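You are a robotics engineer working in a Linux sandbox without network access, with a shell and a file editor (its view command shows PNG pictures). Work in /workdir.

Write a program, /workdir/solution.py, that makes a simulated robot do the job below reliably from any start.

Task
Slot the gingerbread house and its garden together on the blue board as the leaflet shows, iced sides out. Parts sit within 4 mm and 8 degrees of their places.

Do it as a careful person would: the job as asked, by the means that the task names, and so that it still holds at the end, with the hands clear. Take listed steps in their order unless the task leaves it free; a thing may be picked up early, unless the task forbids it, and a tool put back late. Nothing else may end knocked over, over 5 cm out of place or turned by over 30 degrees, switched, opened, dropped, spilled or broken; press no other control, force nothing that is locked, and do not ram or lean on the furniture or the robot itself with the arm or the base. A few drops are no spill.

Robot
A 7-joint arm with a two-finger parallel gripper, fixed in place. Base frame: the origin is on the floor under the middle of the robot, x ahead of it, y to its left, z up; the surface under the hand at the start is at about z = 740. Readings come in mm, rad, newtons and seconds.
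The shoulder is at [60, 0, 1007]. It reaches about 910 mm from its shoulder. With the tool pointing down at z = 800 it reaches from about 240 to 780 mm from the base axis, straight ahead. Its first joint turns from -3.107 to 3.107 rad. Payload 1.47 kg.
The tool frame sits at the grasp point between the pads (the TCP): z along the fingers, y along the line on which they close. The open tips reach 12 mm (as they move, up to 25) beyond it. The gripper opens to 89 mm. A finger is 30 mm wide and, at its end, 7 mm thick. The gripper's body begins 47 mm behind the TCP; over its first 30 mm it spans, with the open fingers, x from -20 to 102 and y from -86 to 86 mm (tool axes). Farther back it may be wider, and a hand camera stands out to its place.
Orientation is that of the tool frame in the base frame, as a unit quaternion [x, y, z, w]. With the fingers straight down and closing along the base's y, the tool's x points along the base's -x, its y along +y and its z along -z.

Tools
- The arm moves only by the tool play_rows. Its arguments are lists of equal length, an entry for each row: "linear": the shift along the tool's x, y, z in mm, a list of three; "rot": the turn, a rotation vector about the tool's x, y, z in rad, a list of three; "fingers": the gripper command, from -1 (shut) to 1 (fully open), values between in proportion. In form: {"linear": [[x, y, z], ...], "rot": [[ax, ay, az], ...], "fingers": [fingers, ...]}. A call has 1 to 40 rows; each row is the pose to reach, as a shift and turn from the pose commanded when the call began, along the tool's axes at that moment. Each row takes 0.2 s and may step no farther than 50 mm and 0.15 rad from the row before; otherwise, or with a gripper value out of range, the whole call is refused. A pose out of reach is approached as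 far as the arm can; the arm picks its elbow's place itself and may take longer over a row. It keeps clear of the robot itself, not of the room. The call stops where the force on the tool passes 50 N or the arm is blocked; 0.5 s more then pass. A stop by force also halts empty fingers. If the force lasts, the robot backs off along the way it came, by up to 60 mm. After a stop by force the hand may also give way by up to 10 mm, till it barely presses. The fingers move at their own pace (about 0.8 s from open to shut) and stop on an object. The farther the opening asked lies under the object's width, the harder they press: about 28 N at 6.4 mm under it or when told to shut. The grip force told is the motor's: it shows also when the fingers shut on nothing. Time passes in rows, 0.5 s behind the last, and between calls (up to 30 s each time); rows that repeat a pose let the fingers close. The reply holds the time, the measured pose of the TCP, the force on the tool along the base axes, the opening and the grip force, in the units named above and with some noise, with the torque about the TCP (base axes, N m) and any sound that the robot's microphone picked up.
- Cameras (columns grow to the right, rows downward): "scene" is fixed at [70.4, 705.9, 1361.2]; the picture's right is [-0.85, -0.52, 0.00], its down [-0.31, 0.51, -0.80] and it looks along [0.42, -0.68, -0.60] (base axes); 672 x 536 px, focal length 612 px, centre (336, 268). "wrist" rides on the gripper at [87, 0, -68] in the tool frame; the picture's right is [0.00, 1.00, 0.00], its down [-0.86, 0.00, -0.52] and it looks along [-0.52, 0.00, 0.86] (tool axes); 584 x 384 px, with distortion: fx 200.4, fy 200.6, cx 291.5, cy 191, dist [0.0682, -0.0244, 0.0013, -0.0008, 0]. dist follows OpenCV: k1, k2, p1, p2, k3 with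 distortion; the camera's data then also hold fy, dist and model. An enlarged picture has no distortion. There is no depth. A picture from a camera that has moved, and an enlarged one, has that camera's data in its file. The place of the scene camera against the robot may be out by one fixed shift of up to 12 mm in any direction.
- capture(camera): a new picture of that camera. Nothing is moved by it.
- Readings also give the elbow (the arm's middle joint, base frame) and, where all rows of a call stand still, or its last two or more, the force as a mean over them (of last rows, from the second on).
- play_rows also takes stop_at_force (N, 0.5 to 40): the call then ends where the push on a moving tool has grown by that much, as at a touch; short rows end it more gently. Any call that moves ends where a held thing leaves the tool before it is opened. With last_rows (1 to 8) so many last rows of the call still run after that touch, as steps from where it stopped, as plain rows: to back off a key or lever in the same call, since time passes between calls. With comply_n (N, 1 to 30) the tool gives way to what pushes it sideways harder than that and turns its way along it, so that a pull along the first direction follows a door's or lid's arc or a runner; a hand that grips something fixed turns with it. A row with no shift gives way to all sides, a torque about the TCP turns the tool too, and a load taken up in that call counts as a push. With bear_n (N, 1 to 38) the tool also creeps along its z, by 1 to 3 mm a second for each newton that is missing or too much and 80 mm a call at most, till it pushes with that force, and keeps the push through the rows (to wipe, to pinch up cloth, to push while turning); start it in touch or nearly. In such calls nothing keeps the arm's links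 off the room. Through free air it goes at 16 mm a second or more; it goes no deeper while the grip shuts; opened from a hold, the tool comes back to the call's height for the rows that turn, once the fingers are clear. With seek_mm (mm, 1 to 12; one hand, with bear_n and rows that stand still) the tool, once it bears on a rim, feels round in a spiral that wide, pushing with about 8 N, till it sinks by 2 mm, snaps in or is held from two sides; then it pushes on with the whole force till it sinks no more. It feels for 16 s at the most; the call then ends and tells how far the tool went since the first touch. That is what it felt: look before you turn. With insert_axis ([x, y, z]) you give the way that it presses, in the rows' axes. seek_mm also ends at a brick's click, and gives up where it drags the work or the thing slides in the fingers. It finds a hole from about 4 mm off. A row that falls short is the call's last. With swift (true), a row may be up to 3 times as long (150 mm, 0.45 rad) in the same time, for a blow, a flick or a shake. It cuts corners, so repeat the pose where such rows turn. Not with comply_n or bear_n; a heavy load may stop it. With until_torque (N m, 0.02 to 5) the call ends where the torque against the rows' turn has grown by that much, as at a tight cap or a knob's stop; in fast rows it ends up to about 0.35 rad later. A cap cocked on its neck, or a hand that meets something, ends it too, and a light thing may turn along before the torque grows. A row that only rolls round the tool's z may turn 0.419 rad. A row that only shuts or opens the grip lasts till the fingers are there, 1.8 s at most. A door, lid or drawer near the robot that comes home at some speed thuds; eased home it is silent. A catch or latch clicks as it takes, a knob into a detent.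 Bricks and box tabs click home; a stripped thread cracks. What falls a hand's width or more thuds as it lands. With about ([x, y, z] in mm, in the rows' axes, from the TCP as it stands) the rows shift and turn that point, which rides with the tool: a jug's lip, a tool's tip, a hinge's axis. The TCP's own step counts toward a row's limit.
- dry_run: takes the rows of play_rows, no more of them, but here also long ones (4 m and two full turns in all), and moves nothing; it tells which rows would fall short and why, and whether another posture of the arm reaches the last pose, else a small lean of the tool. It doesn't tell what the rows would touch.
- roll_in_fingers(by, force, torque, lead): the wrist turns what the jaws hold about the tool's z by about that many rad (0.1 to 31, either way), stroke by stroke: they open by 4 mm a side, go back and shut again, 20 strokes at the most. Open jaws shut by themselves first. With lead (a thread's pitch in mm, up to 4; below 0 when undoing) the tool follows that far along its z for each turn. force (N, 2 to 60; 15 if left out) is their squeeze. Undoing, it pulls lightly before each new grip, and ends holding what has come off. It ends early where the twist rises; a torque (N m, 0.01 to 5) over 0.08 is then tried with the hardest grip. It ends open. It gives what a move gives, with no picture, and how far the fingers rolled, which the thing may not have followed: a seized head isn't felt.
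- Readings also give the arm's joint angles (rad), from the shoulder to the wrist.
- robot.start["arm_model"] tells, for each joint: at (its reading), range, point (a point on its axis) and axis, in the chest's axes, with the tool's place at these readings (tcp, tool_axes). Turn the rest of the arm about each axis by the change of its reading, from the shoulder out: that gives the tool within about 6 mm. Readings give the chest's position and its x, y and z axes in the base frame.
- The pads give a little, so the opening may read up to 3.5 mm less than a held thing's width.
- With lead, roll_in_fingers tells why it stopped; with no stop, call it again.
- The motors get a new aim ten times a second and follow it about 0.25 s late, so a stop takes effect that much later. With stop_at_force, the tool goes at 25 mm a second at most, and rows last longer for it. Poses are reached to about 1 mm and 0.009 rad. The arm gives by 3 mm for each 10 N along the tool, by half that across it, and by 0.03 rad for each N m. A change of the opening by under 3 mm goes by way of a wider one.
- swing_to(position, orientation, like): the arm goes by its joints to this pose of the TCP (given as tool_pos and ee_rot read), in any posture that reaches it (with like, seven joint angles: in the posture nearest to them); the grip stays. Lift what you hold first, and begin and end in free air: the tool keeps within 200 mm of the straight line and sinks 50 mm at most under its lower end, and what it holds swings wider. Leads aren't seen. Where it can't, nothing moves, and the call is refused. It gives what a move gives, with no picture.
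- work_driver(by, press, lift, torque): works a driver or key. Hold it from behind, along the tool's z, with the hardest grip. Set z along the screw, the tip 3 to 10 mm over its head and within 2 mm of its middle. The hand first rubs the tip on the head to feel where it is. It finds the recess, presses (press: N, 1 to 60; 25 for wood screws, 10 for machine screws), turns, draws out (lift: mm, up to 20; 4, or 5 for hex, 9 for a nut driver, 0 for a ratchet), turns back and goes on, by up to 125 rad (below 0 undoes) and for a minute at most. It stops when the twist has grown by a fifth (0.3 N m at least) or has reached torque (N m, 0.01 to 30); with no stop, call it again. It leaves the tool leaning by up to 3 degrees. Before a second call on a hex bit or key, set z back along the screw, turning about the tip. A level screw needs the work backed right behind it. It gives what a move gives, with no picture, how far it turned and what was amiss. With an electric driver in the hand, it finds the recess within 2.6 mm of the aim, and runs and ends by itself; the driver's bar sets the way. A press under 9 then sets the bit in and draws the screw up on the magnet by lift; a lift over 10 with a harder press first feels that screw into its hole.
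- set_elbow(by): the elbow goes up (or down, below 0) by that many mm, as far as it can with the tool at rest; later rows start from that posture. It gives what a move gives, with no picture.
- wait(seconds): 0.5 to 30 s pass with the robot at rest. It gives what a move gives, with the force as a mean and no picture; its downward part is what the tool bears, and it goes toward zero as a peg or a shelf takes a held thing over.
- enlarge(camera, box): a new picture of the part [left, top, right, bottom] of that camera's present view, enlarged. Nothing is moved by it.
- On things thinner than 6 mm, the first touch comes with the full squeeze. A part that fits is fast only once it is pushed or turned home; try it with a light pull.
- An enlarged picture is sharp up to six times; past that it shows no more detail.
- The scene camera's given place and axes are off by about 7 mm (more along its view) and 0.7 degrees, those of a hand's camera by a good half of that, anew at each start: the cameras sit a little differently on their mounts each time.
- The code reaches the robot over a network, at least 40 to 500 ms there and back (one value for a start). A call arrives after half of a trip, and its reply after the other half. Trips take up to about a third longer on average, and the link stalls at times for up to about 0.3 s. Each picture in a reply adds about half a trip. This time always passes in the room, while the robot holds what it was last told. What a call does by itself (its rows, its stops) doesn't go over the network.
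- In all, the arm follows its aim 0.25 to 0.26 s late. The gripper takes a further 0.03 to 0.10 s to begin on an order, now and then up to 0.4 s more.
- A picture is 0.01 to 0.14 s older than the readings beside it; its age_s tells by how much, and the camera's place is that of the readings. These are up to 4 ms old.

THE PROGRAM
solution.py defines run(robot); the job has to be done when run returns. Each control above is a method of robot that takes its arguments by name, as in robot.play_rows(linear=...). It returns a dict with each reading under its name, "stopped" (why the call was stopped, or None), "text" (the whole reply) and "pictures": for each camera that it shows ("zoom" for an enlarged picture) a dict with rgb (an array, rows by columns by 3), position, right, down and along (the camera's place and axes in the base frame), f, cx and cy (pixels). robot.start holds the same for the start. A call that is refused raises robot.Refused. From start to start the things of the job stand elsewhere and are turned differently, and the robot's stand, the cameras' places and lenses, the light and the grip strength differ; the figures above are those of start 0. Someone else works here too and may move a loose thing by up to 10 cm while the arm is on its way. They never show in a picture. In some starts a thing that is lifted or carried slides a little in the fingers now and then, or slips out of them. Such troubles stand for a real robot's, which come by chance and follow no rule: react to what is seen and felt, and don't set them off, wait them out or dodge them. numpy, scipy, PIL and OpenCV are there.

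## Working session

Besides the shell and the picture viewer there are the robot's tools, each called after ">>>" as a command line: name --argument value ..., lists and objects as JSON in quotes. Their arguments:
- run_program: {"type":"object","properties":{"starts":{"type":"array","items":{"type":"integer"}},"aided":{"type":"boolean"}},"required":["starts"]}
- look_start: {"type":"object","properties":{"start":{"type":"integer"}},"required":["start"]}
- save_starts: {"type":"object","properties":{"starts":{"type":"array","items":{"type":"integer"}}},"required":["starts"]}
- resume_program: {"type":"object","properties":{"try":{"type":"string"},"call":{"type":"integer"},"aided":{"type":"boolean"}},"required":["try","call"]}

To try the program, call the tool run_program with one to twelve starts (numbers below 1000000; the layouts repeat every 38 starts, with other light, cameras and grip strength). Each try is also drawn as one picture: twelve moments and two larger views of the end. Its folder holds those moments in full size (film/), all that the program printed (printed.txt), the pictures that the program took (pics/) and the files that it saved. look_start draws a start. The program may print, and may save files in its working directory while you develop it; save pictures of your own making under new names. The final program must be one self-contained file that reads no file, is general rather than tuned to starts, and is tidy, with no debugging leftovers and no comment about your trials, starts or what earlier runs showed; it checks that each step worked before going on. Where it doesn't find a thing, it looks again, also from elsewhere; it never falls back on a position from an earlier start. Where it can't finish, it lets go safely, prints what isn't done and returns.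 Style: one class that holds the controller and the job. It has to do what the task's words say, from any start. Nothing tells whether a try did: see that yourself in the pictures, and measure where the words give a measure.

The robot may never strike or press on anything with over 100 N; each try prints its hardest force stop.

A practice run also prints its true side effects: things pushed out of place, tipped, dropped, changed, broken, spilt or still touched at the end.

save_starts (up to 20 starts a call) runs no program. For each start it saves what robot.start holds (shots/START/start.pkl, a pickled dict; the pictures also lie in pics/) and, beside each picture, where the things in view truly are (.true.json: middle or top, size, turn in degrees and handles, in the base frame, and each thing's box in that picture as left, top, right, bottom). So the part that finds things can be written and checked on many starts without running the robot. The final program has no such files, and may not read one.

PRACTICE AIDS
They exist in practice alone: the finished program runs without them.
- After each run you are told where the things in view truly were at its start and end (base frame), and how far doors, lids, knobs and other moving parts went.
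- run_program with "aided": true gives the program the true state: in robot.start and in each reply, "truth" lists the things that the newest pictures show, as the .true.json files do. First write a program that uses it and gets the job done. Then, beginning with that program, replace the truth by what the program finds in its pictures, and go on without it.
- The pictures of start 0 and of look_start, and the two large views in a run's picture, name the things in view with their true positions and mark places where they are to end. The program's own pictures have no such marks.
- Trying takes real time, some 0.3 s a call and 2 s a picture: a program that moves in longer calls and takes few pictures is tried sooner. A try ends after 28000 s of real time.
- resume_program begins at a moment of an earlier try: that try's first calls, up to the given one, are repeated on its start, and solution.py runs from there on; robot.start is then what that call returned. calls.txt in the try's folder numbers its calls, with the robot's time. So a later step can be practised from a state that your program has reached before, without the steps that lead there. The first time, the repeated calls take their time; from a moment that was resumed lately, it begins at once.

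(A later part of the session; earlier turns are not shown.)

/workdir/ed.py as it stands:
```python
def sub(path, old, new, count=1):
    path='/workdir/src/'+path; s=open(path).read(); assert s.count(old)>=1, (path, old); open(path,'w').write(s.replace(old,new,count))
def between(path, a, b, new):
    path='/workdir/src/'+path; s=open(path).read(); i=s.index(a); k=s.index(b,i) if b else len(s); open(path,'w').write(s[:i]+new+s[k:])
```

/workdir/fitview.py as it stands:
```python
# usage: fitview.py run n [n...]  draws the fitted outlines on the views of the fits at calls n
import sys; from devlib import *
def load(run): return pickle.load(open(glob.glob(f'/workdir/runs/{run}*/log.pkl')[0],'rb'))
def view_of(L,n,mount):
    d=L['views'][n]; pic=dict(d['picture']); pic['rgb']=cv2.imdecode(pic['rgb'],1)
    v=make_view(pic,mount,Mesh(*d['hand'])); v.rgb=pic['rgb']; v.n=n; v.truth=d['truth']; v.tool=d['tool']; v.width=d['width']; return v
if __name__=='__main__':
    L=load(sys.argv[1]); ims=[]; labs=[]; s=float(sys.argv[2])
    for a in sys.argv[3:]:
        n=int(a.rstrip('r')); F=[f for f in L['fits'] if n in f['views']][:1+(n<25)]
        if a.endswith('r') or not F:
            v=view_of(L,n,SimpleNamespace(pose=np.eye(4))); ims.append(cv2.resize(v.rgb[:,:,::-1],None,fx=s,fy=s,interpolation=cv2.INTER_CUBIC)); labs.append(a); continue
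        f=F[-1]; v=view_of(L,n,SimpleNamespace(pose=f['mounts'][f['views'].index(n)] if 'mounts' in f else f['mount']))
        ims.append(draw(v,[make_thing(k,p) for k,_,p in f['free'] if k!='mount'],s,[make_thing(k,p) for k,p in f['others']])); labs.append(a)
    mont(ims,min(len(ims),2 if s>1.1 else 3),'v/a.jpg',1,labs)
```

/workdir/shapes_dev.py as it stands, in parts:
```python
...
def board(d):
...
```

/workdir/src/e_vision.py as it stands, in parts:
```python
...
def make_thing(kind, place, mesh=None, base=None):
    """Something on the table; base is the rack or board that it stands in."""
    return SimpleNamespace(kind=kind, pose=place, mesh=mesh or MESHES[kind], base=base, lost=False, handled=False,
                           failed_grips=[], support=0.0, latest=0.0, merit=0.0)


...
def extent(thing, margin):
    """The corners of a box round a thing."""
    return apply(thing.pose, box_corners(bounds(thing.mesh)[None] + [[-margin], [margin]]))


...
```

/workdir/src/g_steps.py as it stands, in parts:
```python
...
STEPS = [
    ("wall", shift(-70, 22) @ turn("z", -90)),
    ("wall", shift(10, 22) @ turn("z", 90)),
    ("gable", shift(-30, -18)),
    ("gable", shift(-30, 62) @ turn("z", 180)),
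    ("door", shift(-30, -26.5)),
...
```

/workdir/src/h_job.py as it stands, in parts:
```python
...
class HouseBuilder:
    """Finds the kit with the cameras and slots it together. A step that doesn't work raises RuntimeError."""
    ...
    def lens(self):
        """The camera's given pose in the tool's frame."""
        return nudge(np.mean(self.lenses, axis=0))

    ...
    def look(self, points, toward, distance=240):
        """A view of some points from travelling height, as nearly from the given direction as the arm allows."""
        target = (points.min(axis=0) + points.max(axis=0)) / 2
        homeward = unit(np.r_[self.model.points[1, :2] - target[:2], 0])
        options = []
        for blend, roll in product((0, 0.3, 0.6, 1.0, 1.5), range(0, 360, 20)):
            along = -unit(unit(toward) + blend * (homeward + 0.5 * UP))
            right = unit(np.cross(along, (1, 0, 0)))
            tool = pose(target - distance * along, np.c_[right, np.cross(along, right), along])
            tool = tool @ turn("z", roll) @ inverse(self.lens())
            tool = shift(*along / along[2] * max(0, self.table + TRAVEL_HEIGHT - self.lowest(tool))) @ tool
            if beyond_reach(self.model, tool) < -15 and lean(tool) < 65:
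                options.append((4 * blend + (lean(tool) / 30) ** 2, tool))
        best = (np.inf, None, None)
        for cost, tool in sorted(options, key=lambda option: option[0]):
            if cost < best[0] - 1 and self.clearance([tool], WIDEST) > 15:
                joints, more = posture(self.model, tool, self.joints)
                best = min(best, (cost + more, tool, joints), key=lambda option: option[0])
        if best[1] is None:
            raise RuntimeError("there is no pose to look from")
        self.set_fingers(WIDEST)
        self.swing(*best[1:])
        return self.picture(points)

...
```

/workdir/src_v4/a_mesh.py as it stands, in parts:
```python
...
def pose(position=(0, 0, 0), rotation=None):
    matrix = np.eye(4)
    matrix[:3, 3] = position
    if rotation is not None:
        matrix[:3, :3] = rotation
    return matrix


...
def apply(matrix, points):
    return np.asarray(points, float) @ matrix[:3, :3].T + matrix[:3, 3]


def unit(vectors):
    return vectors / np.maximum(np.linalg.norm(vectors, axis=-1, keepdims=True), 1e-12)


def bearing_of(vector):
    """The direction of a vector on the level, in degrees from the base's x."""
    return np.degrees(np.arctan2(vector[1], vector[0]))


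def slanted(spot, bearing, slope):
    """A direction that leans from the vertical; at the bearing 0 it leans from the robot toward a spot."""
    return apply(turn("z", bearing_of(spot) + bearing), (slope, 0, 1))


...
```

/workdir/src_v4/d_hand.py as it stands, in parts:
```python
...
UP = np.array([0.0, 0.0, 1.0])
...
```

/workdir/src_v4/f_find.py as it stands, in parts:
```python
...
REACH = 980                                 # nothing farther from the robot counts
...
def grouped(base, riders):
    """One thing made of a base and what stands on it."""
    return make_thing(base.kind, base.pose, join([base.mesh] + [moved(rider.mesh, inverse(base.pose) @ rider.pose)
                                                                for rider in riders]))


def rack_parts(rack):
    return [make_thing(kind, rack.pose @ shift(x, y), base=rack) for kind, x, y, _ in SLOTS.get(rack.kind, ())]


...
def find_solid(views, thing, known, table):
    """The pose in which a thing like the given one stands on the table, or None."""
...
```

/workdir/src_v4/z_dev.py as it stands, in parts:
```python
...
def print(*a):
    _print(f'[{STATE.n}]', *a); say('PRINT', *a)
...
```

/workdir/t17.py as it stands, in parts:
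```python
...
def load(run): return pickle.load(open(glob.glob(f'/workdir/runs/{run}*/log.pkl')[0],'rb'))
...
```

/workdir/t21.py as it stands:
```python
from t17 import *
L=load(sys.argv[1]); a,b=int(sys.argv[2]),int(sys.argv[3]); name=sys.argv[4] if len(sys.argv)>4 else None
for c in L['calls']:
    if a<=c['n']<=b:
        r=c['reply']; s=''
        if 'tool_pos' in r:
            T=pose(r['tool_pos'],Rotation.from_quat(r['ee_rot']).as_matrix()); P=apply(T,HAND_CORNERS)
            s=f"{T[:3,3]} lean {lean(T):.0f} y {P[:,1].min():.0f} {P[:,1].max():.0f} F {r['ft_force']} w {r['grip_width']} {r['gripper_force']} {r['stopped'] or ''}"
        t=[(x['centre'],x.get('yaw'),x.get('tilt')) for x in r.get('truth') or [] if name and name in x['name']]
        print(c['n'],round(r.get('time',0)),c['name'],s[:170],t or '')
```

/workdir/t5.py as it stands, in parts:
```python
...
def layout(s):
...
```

>>> run_program --starts '[39,43,46,47,50,54,68,70,75,67]' --aided true

```text
start 39: the program ran to its end; ended at 790 s after 435 calls; force stops 0; side effects: none; picture: runs/033_start39/film.png
truly, at the start (base frame, mm): house board middle [530.0, 8.0, 754.0], turned -99.0 degrees; gingerbread side wall middle [462.0, 245.0, 784.0], turned -90.0 degrees; gingerbread gable middle [579.0, 245.0, 800.0], turned -90.0 degrees; gingerbread roof panel middle [459.0, 457.0, 753.0], turned 40.0 degrees; striped lollipop middle [665.0, -384.0, 748.0], turned 26.0 degrees; gingerbread side wall middle [519.0, 245.0, 784.0], turned -90.0 degrees; gingerbread gable middle [640.0, 245.0, 800.0], turned -90.0 degrees; gingerbread roof panel middle [451.0, -457.0, 753.0], turned 96.0 degrees; striped lollipop middle [362.0, -176.0, 748.0], turned 38.0 degrees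; chimney ridge middle [542.0, -267.0, 784.0], turned -95.0 degrees; biscuit door middle [489.0, -210.0, 775.0], turned -95.0 degrees; gingerbread fence middle [482.0, -292.0, 770.0], turned -95.0 degrees; short tree half middle [605.0, -232.0, 780.0], turned -95.0 degrees; tall tree half middle [598.0, -312.0, 792.0], turned -95.0 degrees; biscuit rack middle [574.0, -270.0, 753.0], turned -95.0 degrees
truly, at the end (base frame, mm): house board middle [530.0, 8.0, 754.0], turned -99.0 degrees; gingerbread side wall middle [562.0, 74.0, 786.0], turned 171.0 degrees; gingerbread gable middle [517.0, 41.0, 802.0], turned -99.0 degrees; gingerbread roof panel middle [562.0, 81.0, 840.0], turned 81.0 degrees; striped lollipop middle [462.0, 12.0, 786.0], turned 143.0 degrees; gingerbread side wall middle [550.0, -5.0, 786.0], turned -9.0 degrees; gingerbread gable middle [595.0, 29.0, 802.0], turned 81.0 degrees; gingerbread roof panel middle [549.0, -10.0, 840.0], turned 81.0 degrees; striped lollipop middle [473.0, 84.0, 786.0], turned 82.0 degrees; chimney ridge middle [556.0, 35.0, 866.0], turned -8.0 degrees; biscuit door middle [508.0, 42.0, 777.0], turned -98.0 degrees; gingerbread fence middle [453.0, -56.0, 772.0], turned -99.0 degrees; short tree half middle [551.0, -82.0, 782.0], turned 81.0 degrees; tall tree half middle [551.0, -82.0, 794.0], turned 171.0 degrees; leaflet middle [844.0, -35.0, 873.0], turned -96.0 degrees; biscuit rack middle [552.0, 245.0, 751.0], turned -90.0 degrees
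[435] The house and its garden stand.

start 43: the program ran to its end; ended at 787 s after 433 calls; force stops 0; side effects: none; picture: runs/033_start43/film.png
truly, at the start (base frame, mm): house board middle [477.0, -43.0, 754.0], turned 13.0 degrees; gingerbread side wall middle [442.0, 197.0, 784.0], turned -88.0 degrees; gingerbread gable middle [559.0, 200.0, 800.0], turned -88.0 degrees; gingerbread roof panel middle [647.0, 377.0, 753.0], turned -105.0 degrees; striped lollipop middle [643.0, -245.0, 748.0], turned -16.0 degrees; gingerbread side wall middle [499.0, 198.0, 784.0], turned -88.0 degrees; gingerbread gable middle [620.0, 202.0, 800.0], turned -88.0 degrees; gingerbread roof panel middle [522.0, -465.0, 753.0], turned 93.0 degrees; striped lollipop middle [633.0, -404.0, 748.0], turned 137.0 degrees; chimney ridge middle [477.0, -307.0, 784.0], turned -95.0 degrees; biscuit door middle [425.0, -249.0, 775.0], turned -95.0 degrees; gingerbread fence middle [418.0, -331.0, 770.0], turned -95.0 degrees; short tree half middle [541.0, -272.0, 780.0], turned -95.0 degrees; tall tree half middle [533.0, -352.0, 792.0], turned -95.0 degrees; biscuit rack middle [510.0, -310.0, 753.0], turned -95.0 degrees
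truly, at the end (base frame, mm): house board middle [477.0, -43.0, 754.0], turned 13.0 degrees; gingerbread side wall middle [404.0, -38.0, 786.0], turned -77.0 degrees; gingerbread gable middle [452.0, -68.0, 802.0], turned 13.0 degrees; gingerbread roof panel middle [397.0, -38.0, 840.0], turned 13.0 degrees; striped lollipop middle [428.0, -124.0, 786.0], turned 139.0 degrees; gingerbread side wall middle [482.0, -19.0, 786.0], turned 103.0 degrees; gingerbread gable middle [433.0, 11.0, 802.0], turned -167.0 degrees; gingerbread roof panel middle [487.0, -18.0, 840.0], turned -167.0 degrees; striped lollipop middle [500.0, -108.0, 786.0], turned 179.0 degrees; chimney ridge middle [443.0, -27.0, 866.0], turned 103.0 degrees; biscuit door middle [454.0, -76.0, 777.0], turned 12.0 degrees; gingerbread fence middle [567.0, -90.0, 772.0], turned 14.0 degrees; short tree half middle [552.0, 11.0, 782.0], turned -167.0 degrees; tall tree half middle [552.0, 11.0, 794.0], turned 103.0 degrees; biscuit rack middle [510.0, -309.0, 753.0], turned -95.0 degrees; biscuit rack middle [531.0, 199.0, 751.0], turned -88.0 degrees
[433] The house and its garden stand.

start 46: the program ran to its end; ended at 880 s after 495 calls; force stops 0; side effects: none; picture: runs/033_start46/film.png
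truly, at the start (base frame, mm): house board middle [460.0, 22.0, 754.0], turned -14.0 degrees; gingerbread side wall middle [546.0, 249.0, 784.0], turned -89.0 degrees; gingerbread gable middle [663.0, 251.0, 800.0], turned -89.0 degrees; gingerbread roof panel middle [621.0, 446.0, 753.0], turned -114.0 degrees; striped lollipop middle [701.0, 121.0, 748.0], turned -111.0 degrees; gingerbread side wall middle [603.0, 250.0, 784.0], turned -89.0 degrees; gingerbread gable middle [724.0, 252.0, 800.0], turned -89.0 degrees; gingerbread roof panel middle [602.0, -442.0, 753.0], turned 110.0 degrees; striped lollipop middle [643.0, -187.0, 752.0], turned 123.0 degrees; chimney ridge middle [636.0, -270.0, 784.0], turned -87.0 degrees; biscuit door middle [576.0, -220.0, 775.0], turned -87.0 degrees; gingerbread fence middle [581.0, -303.0, 770.0], turned -87.0 degrees; short tree half middle [694.0, -227.0, 780.0], turned -87.0 degrees; tall tree half middle [698.0, -307.0, 792.0], turned -87.0 degrees; biscuit rack middle [636.0, 250.0, 751.0], turned -89.0 degrees; biscuit rack middle [669.0, -268.0, 753.0], turned -87.0 degrees
truly, at the end (base frame, mm): house board middle [460.0, 22.0, 754.0], turned -14.0 degrees; gingerbread side wall middle [397.0, 61.0, 786.0], turned -104.0 degrees; gingerbread gable middle [427.0, 13.0, 802.0], turned -14.0 degrees; gingerbread roof panel middle [392.0, 63.0, 840.0], turned -15.0 degrees; striped lollipop middle [379.0, -27.0, 786.0], turned -164.0 degrees; gingerbread side wall middle [475.0, 42.0, 786.0], turned 76.0 degrees; gingerbread gable middle [447.0, 90.0, 802.0], turned 166.0 degrees; gingerbread roof panel middle [481.0, 40.0, 840.0], turned 165.0 degrees; striped lollipop middle [447.0, -44.0, 786.0], turned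 -132.0 degrees; chimney ridge middle [437.0, 52.0, 866.0], turned 75.0 degrees; biscuit door middle [424.0, 5.0, 777.0], turned -14.0 degrees; gingerbread fence middle [517.0, -61.0, 772.0], turned -14.0 degrees; short tree half middle [551.0, 35.0, 782.0], turned 166.0 degrees; tall tree half middle [552.0, 34.0, 794.0], turned 75.0 degrees
[90] Part 3: the gable slipped out of the fingers
[138] Part 4: the gable slipped out of the fingers
[495] The house and its garden stand.

start 47: the program ran to its end; ended at 107 s after 70 calls; force stops 0; side effects: none; picture: runs/033_start47/film.png
truly, at the start (base frame, mm): house board middle [376.0, -54.0, 754.0], turned 4.0 degrees; gingerbread side wall middle [427.0, 167.0, 784.0], turned -92.0 degrees; gingerbread gable middle [544.0, 162.0, 800.0], turned -92.0 degrees; gingerbread roof panel middle [436.0, 433.0, 753.0], turned 124.0 degrees; striped lollipop middle [548.0, -80.0, 748.0], turned -51.0 degrees; gingerbread side wall middle [484.0, 165.0, 784.0], turned -92.0 degrees; gingerbread gable middle [605.0, 160.0, 800.0], turned -92.0 degrees; gingerbread roof panel middle [455.0, -542.0, 753.0], turned -91.0 degrees; striped lollipop middle [717.0, -327.0, 748.0], turned 139.0 degrees; chimney ridge middle [526.0, -319.0, 784.0], turned -100.0 degrees; biscuit door middle [479.0, -257.0, 775.0], turned -100.0 degrees; gingerbread fence middle [465.0, -339.0, 770.0], turned -100.0 degrees; short tree half middle [592.0, -290.0, 780.0], turned -100.0 degrees; tall tree half middle [579.0, -369.0, 792.0], turned -100.0 degrees; biscuit rack middle [517.0, 163.0, 751.0], turned -92.0 degrees
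truly, at the end (base frame, mm): house board middle [376.0, -54.0, 754.0], turned 4.0 degrees; gingerbread side wall middle [305.0, -37.0, 786.0], turned -86.0 degrees; gingerbread gable middle [544.0, 162.0, 800.0], turned -92.0 degrees; gingerbread roof panel middle [436.0, 433.0, 753.0], turned 124.0 degrees; striped lollipop middle [548.0, -80.0, 748.0], turned -51.0 degrees; gingerbread side wall middle [484.0, 165.0, 784.0], turned -92.0 degrees; gingerbread gable middle [605.0, 160.0, 800.0], turned -92.0 degrees; gingerbread roof panel middle [455.0, -542.0, 753.0], turned -91.0 degrees; striped lollipop middle [717.0, -327.0, 748.0], turned 139.0 degrees; chimney ridge middle [526.0, -319.0, 784.0], turned -100.0 degrees; biscuit door middle [479.0, -257.0, 775.0], turned -100.0 degrees; gingerbread fence middle [465.0, -339.0, 770.0], turned -100.0 degrees; short tree half middle [592.0, -290.0, 780.0], turned -100.0 degrees; tall tree half middle [579.0, -369.0, 792.0], turned -100.0 degrees; biscuit rack middle [517.0, 163.0, 751.0], turned -92.0 degrees; biscuit rack middle [559.0, -325.0, 753.0], turned -100.0 degrees
[27] Part 1: the wall isn't where it was
[70] Part 1: there is no pose to look from
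[70] Part 1: there is no pose to look from
[70] Part 1: there is no pose to look from
[70] Part 1: there is no pose to look from
[70] Part 1: there is no pose to look from
[70] Part 1: there is no pose to look from
[70] Part 1: there is no pose to look from
[70] Not in place: wall, wall, gable, gable, door, ridge, roof, roof, short tree, tall tree, lollipop, lollipop, fence

start 50: the program ran to its end; ended at 937 s after 494 calls; force stops 0; side effects: none; picture: runs/033_start50/film.png
truly, at the start (base frame, mm): house board middle [542.0, -14.0, 754.0], turned -95.0 degrees; gingerbread side wall middle [527.0, 231.0, 784.0], turned -92.0 degrees; gingerbread gable middle [644.0, 227.0, 800.0], turned -92.0 degrees; gingerbread roof panel middle [586.0, 406.0, 753.0], turned 175.0 degrees; striped lollipop middle [738.0, -52.0, 748.0], turned 150.0 degrees; gingerbread side wall middle [584.0, 229.0, 784.0], turned -92.0 degrees; gingerbread gable middle [705.0, 224.0, 800.0], turned -92.0 degrees; gingerbread roof panel middle [485.0, -441.0, 753.0], turned -8.0 degrees; striped lollipop middle [717.0, -347.0, 753.0], turned 38.0 degrees; chimney ridge middle [582.0, -273.0, 784.0], turned -90.0 degrees; biscuit door middle [525.0, -220.0, 775.0], turned -90.0 degrees; gingerbread fence middle [526.0, -303.0, 770.0], turned -90.0 degrees; short tree half middle [642.0, -233.0, 780.0], turned -90.0 degrees; tall tree half middle [643.0, -313.0, 792.0], turned -90.0 degrees; biscuit rack middle [617.0, 228.0, 751.0], turned -92.0 degrees
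truly, at the end (base frame, mm): house board middle [542.0, -14.0, 754.0], turned -95.0 degrees; gingerbread side wall middle [570.0, 53.0, 786.0], turned 174.0 degrees; gingerbread gable middle [527.0, 17.0, 802.0], turned -95.0 degrees; gingerbread roof panel middle [571.0, 59.0, 840.0], turned -96.0 degrees; striped lollipop middle [481.0, 55.0, 786.0], turned 24.0 degrees; gingerbread side wall middle [562.0, -27.0, 786.0], turned -5.0 degrees; gingerbread gable middle [606.0, 9.0, 802.0], turned 85.0 degrees; gingerbread roof panel middle [561.0, -33.0, 840.0], turned -96.0 degrees; striped lollipop middle [473.0, -15.0, 786.0], turned 93.0 degrees; chimney ridge middle [566.0, 13.0, 866.0], turned 175.0 degrees; biscuit door middle [520.0, 18.0, 777.0], turned -95.0 degrees; gingerbread fence middle [469.0, -84.0, 772.0], turned -95.0 degrees; short tree half middle [569.0, -104.0, 782.0], turned 85.0 degrees; tall tree half middle [569.0, -104.0, 794.0], turned -6.0 degrees; biscuit rack middle [616.0, 228.0, 751.0], turned -92.0 degrees; biscuit rack middle [615.0, -273.0, 753.0], turned -90.0 degrees
[494] The house and its garden stand.

start 54: the program ran to its end; ended at 1062 s after 519 calls; force stops 0; side effects: none; picture: runs/033_start54/film.png
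truly, at the start (base frame, mm): house board middle [588.0, 4.0, 754.0], turned -87.0 degrees; gingerbread side wall middle [460.0, 284.0, 784.0], turned -104.0 degrees; gingerbread gable middle [574.0, 256.0, 800.0], turned -104.0 degrees; gingerbread roof panel middle [665.0, 418.0, 753.0], turned 89.0 degrees; striped lollipop middle [769.0, -248.0, 748.0], turned 16.0 degrees; gingerbread side wall middle [515.0, 271.0, 784.0], turned -104.0 degrees; gingerbread gable middle [633.0, 242.0, 800.0], turned -104.0 degrees; gingerbread roof panel middle [528.0, -452.0, 753.0], turned 8.0 degrees; striped lollipop middle [779.0, -43.0, 748.0], turned 29.0 degrees; chimney ridge middle [599.0, -260.0, 784.0], turned -102.0 degrees; biscuit door middle [554.0, -196.0, 775.0], turned -102.0 degrees; gingerbread fence middle [536.0, -277.0, 770.0], turned -102.0 degrees; short tree half middle [666.0, -234.0, 780.0], turned -102.0 degrees; tall tree half middle [649.0, -312.0, 792.0], turned -102.0 degrees; biscuit rack middle [631.0, -267.0, 753.0], turned -102.0 degrees
truly, at the end (base frame, mm): house board middle [588.0, 4.0, 754.0], turned -87.0 degrees; gingerbread side wall middle [607.0, 75.0, 786.0], turned -177.0 degrees; gingerbread gable middle [569.0, 33.0, 802.0], turned -87.0 degrees; gingerbread roof panel middle [606.0, 81.0, 840.0], turned 93.0 degrees; striped lollipop middle [521.0, -6.0, 786.0], turned 64.0 degrees; gingerbread side wall middle [611.0, -5.0, 786.0], turned 3.0 degrees; gingerbread gable middle [650.0, 37.0, 802.0], turned 93.0 degrees; gingerbread roof panel middle [612.0, -11.0, 840.0], turned -87.0 degrees; striped lollipop middle [517.0, 66.0, 786.0], turned 65.0 degrees; chimney ridge middle [610.0, 35.0, 866.0], turned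 -176.0 degrees; biscuit door middle [560.0, 32.0, 777.0], turned -87.0 degrees; gingerbread fence middle [527.0, -75.0, 772.0], turned -87.0 degrees; short tree half middle [628.0, -80.0, 782.0], turned 93.0 degrees; tall tree half middle [629.0, -80.0, 794.0], turned 3.0 degrees; biscuit rack middle [547.0, 263.0, 751.0], turned -104.0 degrees; biscuit rack middle [630.0, -267.0, 753.0], turned -102.0 degrees
[206] Part 7: the fingers didn't shut on the roof
[215] Part 7: the roof isn't where it was
[518] The house and its garden stand.

start 68: the program ran to its end; ended at 937 s after 448 calls; force stops 0; side effects: none; picture: runs/033_start68/film.png
truly, at the start (base frame, mm): house board middle [460.0, -26.0, 754.0], turned -166.0 degrees; gingerbread side wall middle [437.0, 220.0, 784.0], turned -85.0 degrees; gingerbread gable middle [554.0, 230.0, 800.0], turned -85.0 degrees; gingerbread roof panel middle [566.0, 411.0, 753.0], turned -93.0 degrees; striped lollipop middle [613.0, -206.0, 754.0], turned 31.0 degrees; gingerbread side wall middle [494.0, 225.0, 784.0], turned -85.0 degrees; gingerbread gable middle [614.0, 235.0, 800.0], turned -85.0 degrees; gingerbread roof panel middle [519.0, -473.0, 753.0], turned 123.0 degrees; striped lollipop middle [726.0, -375.0, 748.0], turned 167.0 degrees; chimney ridge middle [519.0, -295.0, 784.0], turned -90.0 degrees; biscuit door middle [462.0, -242.0, 775.0], turned -90.0 degrees; gingerbread fence middle [462.0, -325.0, 770.0], turned -90.0 degrees; short tree half middle [579.0, -255.0, 780.0], turned -90.0 degrees; tall tree half middle [579.0, -335.0, 792.0], turned -90.0 degrees; biscuit rack middle [527.0, 228.0, 751.0], turned -85.0 degrees
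truly, at the end (base frame, mm): house board middle [460.0, -26.0, 754.0], turned -166.0 degrees; gingerbread side wall middle [534.0, -30.0, 786.0], turned 104.0 degrees; gingerbread gable middle [485.0, -1.0, 802.0], turned -166.0 degrees; gingerbread roof panel middle [540.0, -29.0, 840.0], turned -166.0 degrees; striped lollipop middle [508.0, 55.0, 786.0], turned -31.0 degrees; gingerbread side wall middle [456.0, -49.0, 786.0], turned -76.0 degrees; gingerbread gable middle [505.0, -78.0, 802.0], turned 14.0 degrees; gingerbread roof panel middle [450.0, -51.0, 840.0], turned 14.0 degrees; striped lollipop middle [438.0, 38.0, 786.0], turned -17.0 degrees; chimney ridge middle [495.0, -41.0, 866.0], turned -76.0 degrees; biscuit door middle [483.0, 7.0, 777.0], turned -166.0 degrees; gingerbread fence middle [370.0, 19.0, 772.0], turned -166.0 degrees; short tree half middle [385.0, -81.0, 782.0], turned 14.0 degrees; tall tree half middle [385.0, -81.0, 794.0], turned -76.0 degrees; biscuit rack middle [526.0, 227.0, 751.0], turned -85.0 degrees; leaflet middle [825.0, -35.0, 873.0], turned -93.0 degrees
[448] The house and its garden stand.

start 70: the program ran to its end; ended at 802 s after 463 calls; force stops 0; side effects: none; picture: runs/033_start70/film.png
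truly, at the start (base frame, mm): house board middle [405.0, -11.0, 754.0], turned 10.0 degrees; gingerbread side wall middle [364.0, 220.0, 784.0], turned -77.0 degrees; gingerbread gable middle [478.0, 246.0, 800.0], turned -77.0 degrees; gingerbread roof panel middle [477.0, 452.0, 753.0], turned 127.0 degrees; striped lollipop middle [658.0, 38.0, 748.0], turned 127.0 degrees; gingerbread side wall middle [420.0, 233.0, 784.0], turned -77.0 degrees; gingerbread gable middle [538.0, 260.0, 800.0], turned -77.0 degrees; gingerbread roof panel middle [639.0, -409.0, 753.0], turned -79.0 degrees; striped lollipop middle [419.0, -360.0, 748.0], turned -16.0 degrees; chimney ridge middle [440.0, -236.0, 784.0], turned -91.0 degrees; biscuit door middle [383.0, -182.0, 775.0], turned -91.0 degrees; gingerbread fence middle [382.0, -265.0, 770.0], turned -91.0 degrees; short tree half middle [500.0, -197.0, 780.0], turned -91.0 degrees; tall tree half middle [499.0, -277.0, 792.0], turned -91.0 degrees; biscuit rack middle [473.0, -236.0, 753.0], turned -91.0 degrees
truly, at the end (base frame, mm): house board middle [405.0, -11.0, 754.0], turned 10.0 degrees; gingerbread side wall middle [333.0, -1.0, 786.0], turned -80.0 degrees; gingerbread gable middle [379.0, -33.0, 802.0], turned 10.0 degrees; gingerbread roof panel middle [418.0, 13.0, 840.0], turned 10.0 degrees; striped lollipop middle [422.0, -77.0, 786.0], turned -108.0 degrees; gingerbread side wall middle [411.0, 12.0, 786.0], turned 100.0 degrees; gingerbread gable middle [365.0, 45.0, 802.0], turned -170.0 degrees; gingerbread roof panel middle [327.0, -1.0, 840.0], turned -170.0 degrees; striped lollipop middle [351.0, -89.0, 786.0], turned -137.0 degrees; chimney ridge middle [372.0, 6.0, 866.0], turned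 100.0 degrees; biscuit door middle [380.0, -42.0, 777.0], turned 10.0 degrees; gingerbread fence middle [491.0, -63.0, 772.0], turned 10.0 degrees; short tree half middle [484.0, 39.0, 782.0], turned -170.0 degrees; tall tree half middle [484.0, 39.0, 794.0], turned 100.0 degrees; biscuit rack middle [473.0, -236.0, 753.0], turned -91.0 degrees; biscuit rack middle [452.0, 240.0, 751.0], turned -77.0 degrees
[463] The house and its garden stand.

start 75: the program ran to its end; ended at 761 s after 450 calls; force stops 0; side effects: none; picture: runs/033_start75/film.png
truly, at the start (base frame, mm): house board middle [611.0, -5.0, 754.0], turned -180.0 degrees; gingerbread side wall middle [558.0, 193.0, 784.0], turned -90.0 degrees; gingerbread gable middle [675.0, 193.0, 800.0], turned -90.0 degrees; gingerbread roof panel middle [630.0, 395.0, 753.0], turned -92.0 degrees; striped lollipop middle [715.0, -297.0, 758.0], turned 105.0 degrees; gingerbread side wall middle [615.0, 193.0, 784.0], turned -90.0 degrees; gingerbread gable middle [736.0, 192.0, 800.0], turned -90.0 degrees; gingerbread roof panel middle [570.0, -522.0, 753.0], turned -73.0 degrees; striped lollipop middle [688.0, -470.0, 748.0], turned -116.0 degrees; chimney ridge middle [585.0, -286.0, 784.0], turned -73.0 degrees; biscuit door middle [516.0, -252.0, 775.0], turned -73.0 degrees; gingerbread fence middle [539.0, -332.0, 770.0], turned -73.0 degrees; short tree half middle [632.0, -231.0, 780.0], turned -73.0 degrees; tall tree half middle [654.0, -308.0, 792.0], turned -73.0 degrees; biscuit rack middle [648.0, 193.0, 751.0], turned -90.0 degrees
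truly, at the end (base frame, mm): house board middle [611.0, -5.0, 754.0], turned -180.0 degrees; gingerbread side wall middle [680.0, -26.0, 786.0], turned 90.0 degrees; gingerbread gable middle [640.0, 14.0, 802.0], turned 180.0 degrees; gingerbread roof panel middle [686.0, -26.0, 840.0], turned -180.0 degrees; striped lollipop middle [678.0, 63.0, 786.0], turned 1.0 degrees; gingerbread side wall middle [600.0, -26.0, 786.0], turned -90.0 degrees; gingerbread gable middle [640.0, -67.0, 802.0], turned 0.0 degrees; gingerbread roof panel middle [594.0, -27.0, 840.0], turned -180.0 degrees; striped lollipop middle [604.0, 63.0, 786.0], turned -28.0 degrees; chimney ridge middle [640.0, -26.0, 866.0], turned -90.0 degrees; biscuit door middle [640.0, 22.0, 777.0], turned 179.0 degrees; gingerbread fence middle [535.0, 61.0, 772.0], turned -180.0 degrees; short tree half middle [525.0, -40.0, 782.0], turned 0.0 degrees; tall tree half middle [525.0, -40.0, 794.0], turned -90.0 degrees; biscuit rack middle [648.0, 193.0, 751.0], turned -90.0 degrees; leaflet middle [924.0, -62.0, 873.0], turned -90.0 degrees
[449] The house and its garden stand.

start 67: the program ran to its end; ended at 887 s after 466 calls; force stops 0; side effects: none; picture: runs/033_start67/film.png
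truly, at the start (base frame, mm): house board middle [734.0, -5.0, 754.0], turned -92.0 degrees; gingerbread side wall middle [550.0, 229.0, 784.0], turned -74.0 degrees; gingerbread gable middle [662.0, 262.0, 800.0], turned -74.0 degrees; gingerbread roof panel middle [643.0, 464.0, 753.0], turned -71.0 degrees; striped lollipop middle [517.0, -78.0, 748.0], turned 105.0 degrees; gingerbread side wall middle [604.0, 245.0, 784.0], turned -74.0 degrees; gingerbread gable middle [720.0, 280.0, 800.0], turned -74.0 degrees; gingerbread roof panel middle [648.0, -418.0, 753.0], turned 105.0 degrees; striped lollipop middle [809.0, -362.0, 748.0], turned 97.0 degrees; chimney ridge middle [559.0, -236.0, 784.0], turned -89.0 degrees; biscuit door middle [501.0, -184.0, 775.0], turned -89.0 degrees; gingerbread fence middle [502.0, -267.0, 770.0], turned -89.0 degrees; short tree half middle [618.0, -195.0, 780.0], turned -89.0 degrees; tall tree half middle [619.0, -275.0, 792.0], turned -89.0 degrees; biscuit rack middle [636.0, 255.0, 751.0], turned -74.0 degrees
truly, at the end (base frame, mm): house board middle [734.0, -5.0, 754.0], turned -92.0 degrees; gingerbread side wall middle [760.0, 64.0, 786.0], turned 178.0 degrees; gingerbread gable middle [718.0, 26.0, 802.0], turned -92.0 degrees; gingerbread roof panel middle [760.0, 71.0, 840.0], turned -92.0 degrees; striped lollipop middle [669.0, 64.0, 786.0], turned 27.0 degrees; gingerbread side wall middle [757.0, -16.0, 786.0], turned -2.0 degrees; gingerbread gable middle [798.0, 24.0, 802.0], turned 88.0 degrees; gingerbread roof panel middle [756.0, -21.0, 840.0], turned 88.0 degrees; striped lollipop middle [666.0, -8.0, 786.0], turned 58.0 degrees; chimney ridge middle [758.0, 25.0, 866.0], turned -2.0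 degrees; biscuit door middle [709.0, 26.0, 777.0], turned -92.0 degrees; gingerbread fence middle [666.0, -78.0, 772.0], turned -92.0 degrees; short tree half middle [766.0, -92.0, 782.0], turned 88.0 degrees; tall tree half middle [767.0, -93.0, 794.0], turned 177.0 degrees; biscuit rack middle [593.0, -236.0, 753.0], turned -89.0 degrees; biscuit rack middle [635.0, 254.0, 751.0], turned -74.0 degrees
[35] Part 1: the wall slipped out of the fingers
[465] The house and its garden stand.
```

```bash
cd /workdir; awk '{n=substr($0,2)+0; if(n>=1&&n<=71)print}' runs/033_start47/trace.txt | cut -c1-200 | head -90; python t21.py 033_start47 60 70 | cut -c1-200
```

```text
[ 12    10s]  locate board
[ 12    10s]    found (array([372.89, -59.3 , 755.98]), np.float64(4.4))
[ 12    10s]  locate wall rack
[ 12    10s]    found (array([512.06, 158.76, 749.22]), np.float64(88.6))
[ 12    10s]  locate garden rack
[ 12    10s]    found (array([ 558.42, -327.88,  754.86]), np.float64(-99.5))
[ 12    10s]  calibrate 
[ 24    32s]       fit mount moved [-1.6  -3.05 -0.14] [-0.09 -0.35  0.59] sup 0.00/0.00 
[ 24    32s]       fit board moved [ 3.31  4.98 -3.18] [-0.01  0.03 -0.28] sup 0.99/0.97 at [376. -54. 753.]
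[ 24    32s]       fit wall rack moved [ 4.96 -1.68  1.89] [-0.02  0.04 -1.01] sup 0.64/0.27 at [514. 164. 751.]
[ 24    32s]       fit garden rack moved [-2.41 -0.45 -3.5 ] [-0.02  0.03 -0.29] sup 0.93/0.96 at [ 558. -325.  751.]
[ 24    32s]       fit mount moved [-0.72 -0.07  1.58] [-0.88  0.   -0.55] sup 0.00/0.00 
[ 24    32s]       fit board moved [-0.  0.  0.] [-0. -0. -0.] sup 1.00/1.00 at [376. -54. 753.]
[ 24    32s]       fit mount moved [-6.45  0.87 -1.82] [ 0.03  0.31 -0.03] sup 0.00/0.00 
[ 24    32s]       fit board moved [ 0.  0. -0.] [-0.  0. -0.] sup 1.00/1.00 at [376. -54. 753.]
[ 24    32s]       fit wall rack moved [-0.  0.  0.] [-0. -0.  0.] sup 0.65/0.64 at [514. 164. 751.]
[ 24    32s]       fit garden rack moved [ 0. -0. -0.] [-0. -0.  0.] sup 0.97/0.97 at [ 558. -325.  751.]
[ 24    32s]  locate roof
[ 24    32s]    found (array([435.3 , 430.95, 742.66]), np.float64(-56.3))
[ 24    32s]  locate roof
[ 24    32s]    found (array([ 454.52, -542.67,  740.95]), np.float64(88.6))
[ 24    32s]  locate lollipop
[ 24    32s]    found (array([530.57, -94.5 , 752.64]), np.float64(-51.7))
[ 24    32s]  locate lollipop
[ 24    32s]    found (array([ 701.79, -343.73,  752.28]), np.float64(-45.8))
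[ 24    32s] do_step 0
[ 24    32s]  inspect wall
[ 24    32s]   examine wall
[ 27    45s]        fit wall rack moved [-0.69 -0.43  0.01] [0.   0.   0.08] sup 0.62/0.62 at [514. 163. 751.]
[ 27    45s]        fit wall moved [-1.47 -0.18  0.  ] [ 0.15 -0.48 -0.08] sup 0.21/0.21 truth-fit [-120.     6.9   -0.8]
[ 27    45s]   !! inspect RuntimeError("the wall isn't where it was")
[ 27    45s]  !! do_step RuntimeError("the wall isn't where it was")
[ 27    45s] PRINT Part 1: the wall isn't where it was
[ 27    45s] track_down wall rack
[ 27    45s]  examine_base wall rack
[ 30    51s]       fit wall rack moved [0.17 0.74 0.01] [-0.01  0.    0.28] sup 0.52/0.52 at [514. 163. 751.]
[ 39    60s]  locate wall rack
[ 39    60s]    found (array([516.35, 163.35, 749.97]), np.float64(-92.4))
[ 39    60s]  examine_base wall rack
[ 42    63s]       fit wall rack moved [ 0.31  0.49 -0.01] [0.01 0.01 0.25] sup 0.84/0.84 at [517. 163. 750.]
[ 42    63s] track_down wall
[ 42    63s]  examine wall
[ 48    74s]       fit wall rack moved [-0.35  1.13  0.36] [-0.05 -0.   -0.21] sup 0.94/0.95 at [518. 163. 750.]
[ 48    74s]       fit wall moved [0.35 0.15 0.37] [-0.13  0.49 -0.07] sup 0.93/0.93 truth-fit [-0.2  0.  -0. ]
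[ 48    74s] do_step 0
[ 48    74s]  inspect wall
[ 48    74s]   examine wall
[ 51    77s]        fit wall rack moved [ 0.26  0.1  -0.07] [-0.01  0.01  0.03] sup 0.90/0.90 at [518. 163. 750.]
[ 51    77s]        fit wall moved [ 0.22  0.28 -0.31] [-0.2   0.    0.05] sup 0.95/0.95 truth-fit [-0.6  0.3  0.3]
[ 51    77s]       icing wall 0.104 4032 expected True
[ 51    77s]  plan_move wall
[ 51    77s]    plan 1.0 to board w 7 open 21 back 0.0 at [-0. -0. 65.] lean 0 0
[ 51    77s]  pick wall
[ 53    82s]       follow {} True err [-0.56 -0.33  0.3 ] F [-0.6, 0.6, 0.4] w 21.1 0.1
[ 56    84s]       fit wall moved [ 0.04 -0.25  0.33] [ 0.17 -0.07 -0.08] sup 0.82/0.70 truth-fit [-0.2  0.3 -0. ]
[ 57    88s]       follow {'stop_at_force': 5} True err [ 0.43 -0.16 -0.35] F [-0.5, 0.1, 0.3] w 21.1 0.0
[ 58    90s]       follow {} True err [ 0.43 -0.06 -0.45] F [-0.1, 0.0, -0.4] w 6.9 28.0
[ 59    92s]  slot_in 
[ 60    94s]   line_up board
[ 63    95s]        slide -0.3 truth-fit [0.8 1.  0.2]
[ 63    95s]        fit board moved [-0.16 -0.14  0.17] [ 0.    0.01 -0.03] sup 0.99/0.97 at [376. -54. 753.]
[ 63    95s]        fit wall moved [0.03 0.04 0.12] [0.04 0.02 0.01] sup 0.97/0.97 truth-fit [0.8 1.  0.1]
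[ 63    95s]        fit mount moved [ 0.48 -0.05  0.14] [0.01 0.   0.01] sup 0.00/0.00 
[ 64    98s]   line_up board
[ 67    99s]        slide -0.2 truth-fit [0.3 0.9 0.2]
[ 67    99s]        fit board moved [ 0.21 -0.15  0.05] [ 0.01  0.01 -0.  ] sup 0.97/0.94 at [376. -54. 753.]
[ 67    99s]        fit wall moved [-0.2   0.09  0.17] [ 0.06  0.16 -0.04] sup 0.99/0.98 truth-fit [0.2 0.8 0. ]
[ 67    99s]        fit mount moved [-0.09 -0.04 -0.  ] [ 0.01 -0.01  0.01] sup 0.00/0.00 
[ 68   104s]       follow {'stop_at_force': 10} True err [0.42 0.39 0.3 ] F [-0.5, -0.2, 0.0] w 6.9 28.1
[ 68   104s]   let_go 
[ 69   105s]        follow {} True err [0.42 0.39 0.3 ] F [0.1, 1.0, 0.3] w 20.7 0.0
[ 70   107s]  sits 0 wall
[ 70   107s]   !! sits RuntimeError('there is no pose to look from')
[ 70   107s]  !! do_step RuntimeError('there is no pose to look from')
[ 70   107s] PRINT Part 1: there is no pose to look from
[ 70   107s] do_step 0
[ 70   107s]  sits 0 wall
[ 70   107s]   !! sits RuntimeError('there is no pose to look from')
[ 70   107s]  !! do_step RuntimeError('there is no pose to look from')
[ 70   107s] PRINT Part 1: there is no pose to look from
[ 70   107s] do_step 0
[ 70   107s]  sits 0 wall
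[ 70   107s]   !! sits RuntimeError('there is no pose to look from')
[ 70   107s]  !! do_step RuntimeError('there is no pose to look from')
[ 70   107s] PRINT Part 1: there is no pose to look from
[ 70   107s] do_step 0
[ 70   107s]  sits 0 wall
[ 70   107s]   !! sits RuntimeError('there is no pose to look from')
[ 70   107s]  !! do_step RuntimeError('there is no pose to look from')
[ 70   107s] PRINT Part 1: there is no pose to look from
60 94 swing_to [304.6 -37.2 985.3] lean 0 y -97 74 F [0.3, -0.2, 0.6] w 6.9 28.1  
61 95 wait [304.6 -37.2 985.3] lean 0 y -97 74 F [-0.6, -0.1, -0.5] w 6.9 27.9  
62 0 enlarge  
63 0 enlarge  
64 98 play_rows [305.7 -34.1 842.9] lean 1 y -93 78 F [-0.1, -0.7, -0.5] w 6.9 27.8  
65 99 wait [305.6 -34.2 843.2] lean 1 y -93 78 F [0.2, 0.3, -0.4] w 6.9 27.7  
66 0 enlarge  
67 0 enlarge  
68 104 play_rows [305.5 -36.3 816.6] lean 1 y -95 76 F [-0.5, -0.2, 0.0] w 6.9 28.1  
69 105 play_rows [305.5 -36.3 816.6] lean 1 y -95 76 F [0.1, 1.0, 0.3] w 20.7 0.0  
70 107 play_rows [304.6 -35.9 945.5] lean 1 y -94 77 F [-0.3, -0.3, -0.6] w 20.7 0.0  
```

```bash
cd /workdir; awk '{n=substr($0,2)+0; if(n>=190&&n<=250)print}' runs/033_start54/trace.txt | cut -c1-200 | head -70; python t21.py 033_start54 196 208 roof | cut -c1-260
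```

```text
[195   389s]        fit roof moved [-1.69  1.48 -2.73] [-0.29 -0.87 -0.17] sup 0.95/0.99 truth-fit [-0.9 -0.9 -0.4]
[195   389s]  plan_move roof
[195   389s]    plan 1.3 to board w 21 open 33 back 0.0 at [-2.  1. 38.] lean 11 25
[195   389s]  pick roof
[202   404s]       fit roof moved [-0.06 -0.06  0.  ] [-0.01  0.14  0.  ] sup 0.95/0.95 truth-fit [-0.8 -0.9 -0.4]
[203   409s]       follow {'stop_at_force': 5} True err [-0.53  0.04 -0.58] F [-1.8, 0.2, 0.1] w 33.2 0.0
[204   410s]       follow {} True err [-0.53  0.04 -0.38] F [0.0, 0.1, 0.6] w 0.0 16.0
[206   416s]   !! pick RuntimeError("the fingers didn't shut on the roof")
[206   416s]  !! do_step RuntimeError("the fingers didn't shut on the roof")
[206   416s] PRINT Part 7: the fingers didn't shut on the roof
[206   416s] do_step 6
[206   416s]  inspect roof
[206   416s]   examine roof
[215   430s]        fit roof moved [-2.97  0.25  0.84] [0.19 0.48 1.67] sup 0.07/0.07 truth-fit [-43.1  70.2  -1.2]
[215   430s]   !! inspect RuntimeError("the roof isn't where it was")
[215   430s]  !! do_step RuntimeError("the roof isn't where it was")
[215   430s] PRINT Part 7: the roof isn't where it was
[215   430s] track_down roof
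[215   430s]  examine roof
[228   452s]       fit roof moved [-0.37 -0.89 -0.5 ] [ 0.8  -0.56 -0.28] sup 0.08/0.08 truth-fit [-42.   69.8  -0.7]
[237   465s]  search roof
196 392 swing_to [ 604.5  401.2 1052.9] lean 25 y 240 483 F [0.1, -0.2, -0.7] w 88.8 0.0  [([665.0, 418.0, 753.0], 89.0, 0), ([528.0, -452.0, 753.0], 8.0, 0)]
197 395 swing_to [ 625.6  407.9 1044.7] lean 22 y 261 461 F [-0.2, 0.4, 1.3] w 88.8 0.1  [([665.0, 418.0, 753.0], 89.0, 0), ([528.0, -452.0, 753.0], 8.0, 0)]
198 398 swing_to [654.2 413.5 959.6] lean 11 y 290 458 F [-0.4, 0.4, 0.3] w 88.8 0.0  [([665.0, 418.0, 753.0], 89.0, 0), ([528.0, -452.0, 753.0], 8.0, 0)]
199 400 play_rows [654.1 413.4 959.8] lean 11 y 290 458 F [0.0, -0.4, -0.7] w 33.2 0.0  [([665.0, 418.0, 753.0], 89.0, 0), ([528.0, -452.0, 753.0], 8.0, 0)]
200 402 play_rows [666.8 421.7 838.9] lean 11 y 298 466 F [-0.9, -0.2, 1.2] w 33.2 0.1  [([665.0, 418.0, 753.0], 89.0, 0), ([528.0, -452.0, 753.0], 8.0, 0)]
201 404 wait [666.8 421.5 838.4] lean 11 y 298 466 F [0.4, 0.4, -0.2] w 33.2 0.1  [([665.0, 418.0, 753.0], 89.0, 0), ([528.0, -452.0, 753.0], 8.0, 0)]
202 0 enlarge  [([665.0, 418.0, 753.0], 89.0, 0), ([528.0, -452.0, 753.0], 8.0, 0)]
203 409 play_rows [666.5 420.8 777.6] lean 11 y 297 466 F [-1.8, 0.2, 0.1] w 33.2 0.0  [([623.0, 492.0, 753.0], 91.0, 0), ([528.0, -452.0, 753.0], 8.0, 0)]
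204 410 play_rows [666.5 420.8 777.8] lean 11 y 297 466 F [0.0, 0.1, 0.6] w 0.0 16.0  [([623.0, 492.0, 753.0], 91.0, 0), ([528.0, -452.0, 753.0], 8.0, 0)]
205 412 play_rows [666.5 420.8 777.8] lean 11 y 297 466 F [0.5, -0.3, 0.2] w 32.9 0.0  [([623.0, 492.0, 753.0], 91.0, 0), ([528.0, -452.0, 753.0], 8.0, 0)]
206 416 play_rows [658.4 415.1 947.7] lean 11 y 291 460 F [0.1, -0.4, 1.5] w 32.9 0.2  [([623.0, 492.0, 753.0], 91.0, 0), ([528.0, -452.0, 753.0], 8.0, 0)]
207 418 play_rows [658.5 415.  947.4] lean 11 y 291 460 F [0.4, -0.9, 0.1] w 88.6 0.0  [([623.0, 492.0, 753.0], 91.0, 0), ([528.0, -452.0, 753.0], 8.0, 0)]
208 420 swing_to [677.7 369.7 950.1] lean 12 y 276 434 F [0.8, 0.2, -0.9] w 88.6 0.2  [([623.0, 492.0, 753.0], 91.0, 0), ([528.0, -452.0, 753.0], 8.0, 0)]
```

```bash
cd /workdir; python - <<'E'
from ed import *
sub('h_job.py','''        homeward = unit(np.r_[self.model.points[1, :2] - target[:2], 0])
        options = []
        for blend, roll in product((0, 0.3, 0.6, 1.0, 1.5), range(0, 360, 20)):
            along = -unit(unit(toward) + blend * (homeward + 0.5 * UP))
''','''        homeward = unit(np.r_[self.model.points[1, :2] - target[:2], 0])
        options = []
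        for blend, roll in product((0, 0.3, -0.3, 0.6, -0.6, 1, -1, 1.5), range(0, 360, 20)):
            along = -unit(unit(toward) + blend * homeward + 0.5 * abs(blend) * UP)
''')
sub('h_job.py','options.append((4 * blend + (lean','options.append((4 * abs(blend) + (lean')
E
cat > t31.py <<'E'
# is there a pose for every look?
from t5 import *
class Found(Exception): pass
def stub(self,tool,joints,splits=3): self.tool=tool; self.joints=joints
HouseBuilder.swing=stub; HouseBuilder.set_fingers=lambda s,o:None; HouseBuilder.picture=lambda s,p=None: None
chance=np.random.default_rng(0)
def off(B,points,toward,d):
    try: B.look(points,toward,d)
    except RuntimeError: return 999
    return np.degrees(np.arccos(np.clip(-(B.tool@B.lens())[:3,2]@unit(np.array(toward,float)),-1,1)))
for s in map(int,sys.argv[1:]):
    start=pickle.load(open(f'shots/{s}/start.pkl','rb'))
    B=HouseBuilder(SimpleNamespace(start=start)); B.things=layout(s); B.board=[t for t in B.things if t.kind=='board'][0]
    B.ground=np.array([p for t in B.things for p in apply(t.pose,t.mesh.edges[:,0])[:,:2].tolist()]); out=[]
    for kind,place in STEPS:
        place=B.board.pose@place
        outward = {"roof": 0.3 * place[:3, 2], "lollipop": -B.board.pose[:3, 1]}.get(kind, -place[:3, 1])
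        points = np.r_[extent(make_thing(kind, place), 10), extent(B.board, 0)]
        out.append(off(B,points, UP + 0.8 * outward, 280))
    points = np.r_[extent(B.board, 0), extent(B.board, -40) + 140 * UP]
    out+=[off(B,points, UP + 0.7 * side * B.board.pose[:3, :2].sum(axis=1), 300) for side in (1, -1)]
    bad=[]
    for k in range(12):
        spot=np.r_[chance.uniform((180,-600),(850,600)),745]
        if np.hypot(*spot[:2])<REACH and off(B,spot[None],slanted(spot,chance.choice((135,45,-45,-135)),0.7),240)==999: bad.append(spot[:2].round())
    print(s,B.board.pose[:2,3],np.round(out).astype(int),bad,flush=True)
E
(python t31.py $(seq 0 18) > f1.txt 2>&1 &); python t31.py $(seq 19 37) > f2.txt 2>&1; sleep 10; cat f1.txt f2.txt
```

```text
0 [583.  97.] [0 0 0 0 0 0 0 0 0 0 0 0 0 0 0] []
1 [530.   8.] [0 0 0 0 0 0 0 0 0 0 0 0 0 0 0] []
2 [476. -26.] [0 0 0 0 0 0 0 0 0 0 0 0 0 0 0] []
3 [528. -48.] [0 0 0 0 0 0 0 0 0 0 0 0 0 0 0] []
4 [540. -50.] [0 0 0 0 0 0 0 0 0 0 0 0 0 0 0] []
5 [477. -43.] [0 0 0 0 0 0 0 0 0 0 0 0 0 0 0] []
6 [414. -79.] [0 0 0 0 0 0 0 0 0 0 0 0 0 0 0] [array([ 563., -592.])]
7 [513. -26.] [0 0 0 0 0 0 0 0 0 0 0 0 0 0 0] []
8 [460.  22.] [0 0 0 0 0 0 0 0 0 0 0 0 0 0 0] []
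9 [376. -54.] [19  0  0  0  0  0  0  0  0  0  0  0  0  0  0] []
10 [510. -60.] [0 0 0 0 0 0 0 0 0 0 0 0 0 0 0] [array([725., 596.])]
11 [441.  -4.] [0 0 0 0 0 0 0 0 0 0 0 0 0 0 0] []
12 [542. -14.] [0 0 0 0 0 0 0 0 0 0 0 0 0 0 0] []
13 [525. -89.] [0 0 0 0 0 0 0 0 0 0 0 0 0 0 0] []
14 [622.  58.] [ 0  0  0  0  0 19  0  0  0 19  0  0  0 19  0] []
15 [500. -58.] [0 0 0 0 0 0 0 0 0 0 0 0 0 0 0] []
16 [588.   4.] [0 0 0 0 0 0 0 0 0 0 0 0 0 0 0] []
17 [409. -14.] [0 0 0 0 0 0 0 0 0 0 0 0 0 0 0] []
18 [512.   8.] [0 0 0 0 0 0 0 0 0 0 0 0 0 0 0] []
19 [507. -27.] [0 0 0 0 0 0 0 0 0 0 0 0 0 0 0] []
20 [424.  -2.] [0 0 0 0 0 0 0 0 0 0 0 0 0 0 0] []
21 [527.  58.] [0 0 0 0 0 0 0 0 0 0 0 0 0 0 0] []
22 [466.  90.] [0 0 0 0 0 0 0 0 0 0 0 0 0 0 0] []
23 [491.   8.] [0 0 0 0 0 0 0 0 0 0 0 0 0 0 0] []
24 [468. -43.] [0 0 0 0 0 0 0 0 0 0 0 0 0 0 0] []
25 [550.   0.] [0 0 0 0 0 0 0 0 0 0 0 0 0 0 0] []
26 [489. -85.] [0 0 0 0 0 0 0 0 0 0 0 0 0 0 0] []
27 [559.  67.] [ 0  0  0  0  0  0  0  0  0  0  0  0  0  0 20] []
28 [ 536. -114.] [0 0 0 0 0 0 0 0 0 0 0 0 0 0 0] []
29 [734.  -5.] [ 0  0  0 19  0  0  0  0  0  0  0  0  0 19  0] []
30 [460. -26.] [0 0 0 0 0 0 0 0 0 0 0 0 0 0 0] []
31 [ 479. -116.] [0 0 0 0 0 0 0 0 0 0 0 0 0 0 0] []
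32 [405. -11.] [0 0 0 0 0 0 0 0 0 0 0 0 0 0 0] []
33 [548. -31.] [0 0 0 0 0 0 0 0 0 0 0 0 0 0 0] []
34 [568.  36.] [0 0 0 0 0 0 0 0 0 0 0 0 0 0 0] []
35 [499.  52.] [0 0 0 0 0 0 0 0 0 0 0 0 0 0 0] []
36 [544.  23.] [0 0 0 0 0 0 0 0 0 0 0 0 0 0 0] []
37 [611.  -5.] [0 0 0 0 0 0 0 0 0 0 0 0 0 0 0] []
```

```bash
cd /workdir; cat > t32.py <<'E'
from fitview import *
L=load(sys.argv[1]); mount=SimpleNamespace(pose=np.eye(4)); V=[view_of(L,n,mount) for n in sorted(L['views']) if n<13 and not L['views'][n]['scene']]
_fit=fit
def fit(v,free,o,d):
    _fit(v,free,o,d); t=free[0].body; print('   ',t.kind,t.pose[:3,3],round(bearing_of(t.pose[:,0])),'%.2f %.0f'%(t.support,t.merit))
known=[]
for kind in ('board','wall rack','garden rack'):
    t=make_thing(kind,np.eye(4)); g=grouped(t,rack_parts(t)); t.pose=find_solid(V,g,known,740); known+=[t,*rack_parts(t)]
E
python t32.py 033_start47; python t32.py 033_start46;  grep -h "fit wall rack moved" runs/03[0-3]*/trace.txt | grep "^\[ 2[45] " | awk 'NR%2==1{print $(NF-4), $(NF-5)}' | tr '\n' ' '
```

```text
0.85/0.33 sup 0.85/0.98 sup 0.84/0.71 sup 0.85/0.90 sup 0.90/0.93 sup 0.85/0.73 sup 0.90/0.87 sup 0.86/0.92 sup 0.92/1.00 sup 0.96/0.00 sup 0.88/0.96 sup 0.86/0.93 sup 0.86/0.94 sup 0.85/0.92 sup 0.90/0.86 sup 0.89/0.95 sup 0.86/0.91 sup 0.91/0.90 sup 0.86/0.73 sup 0.89/0.95 sup 0.89/0.00 sup 0.64/0.27 sup 0.90/0.98 sup 0.82/0.86 sup 0.95/0.00 sup 0.92/0.97 sup 0.89/1.00 sup 0.86/0.82 sup 
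```

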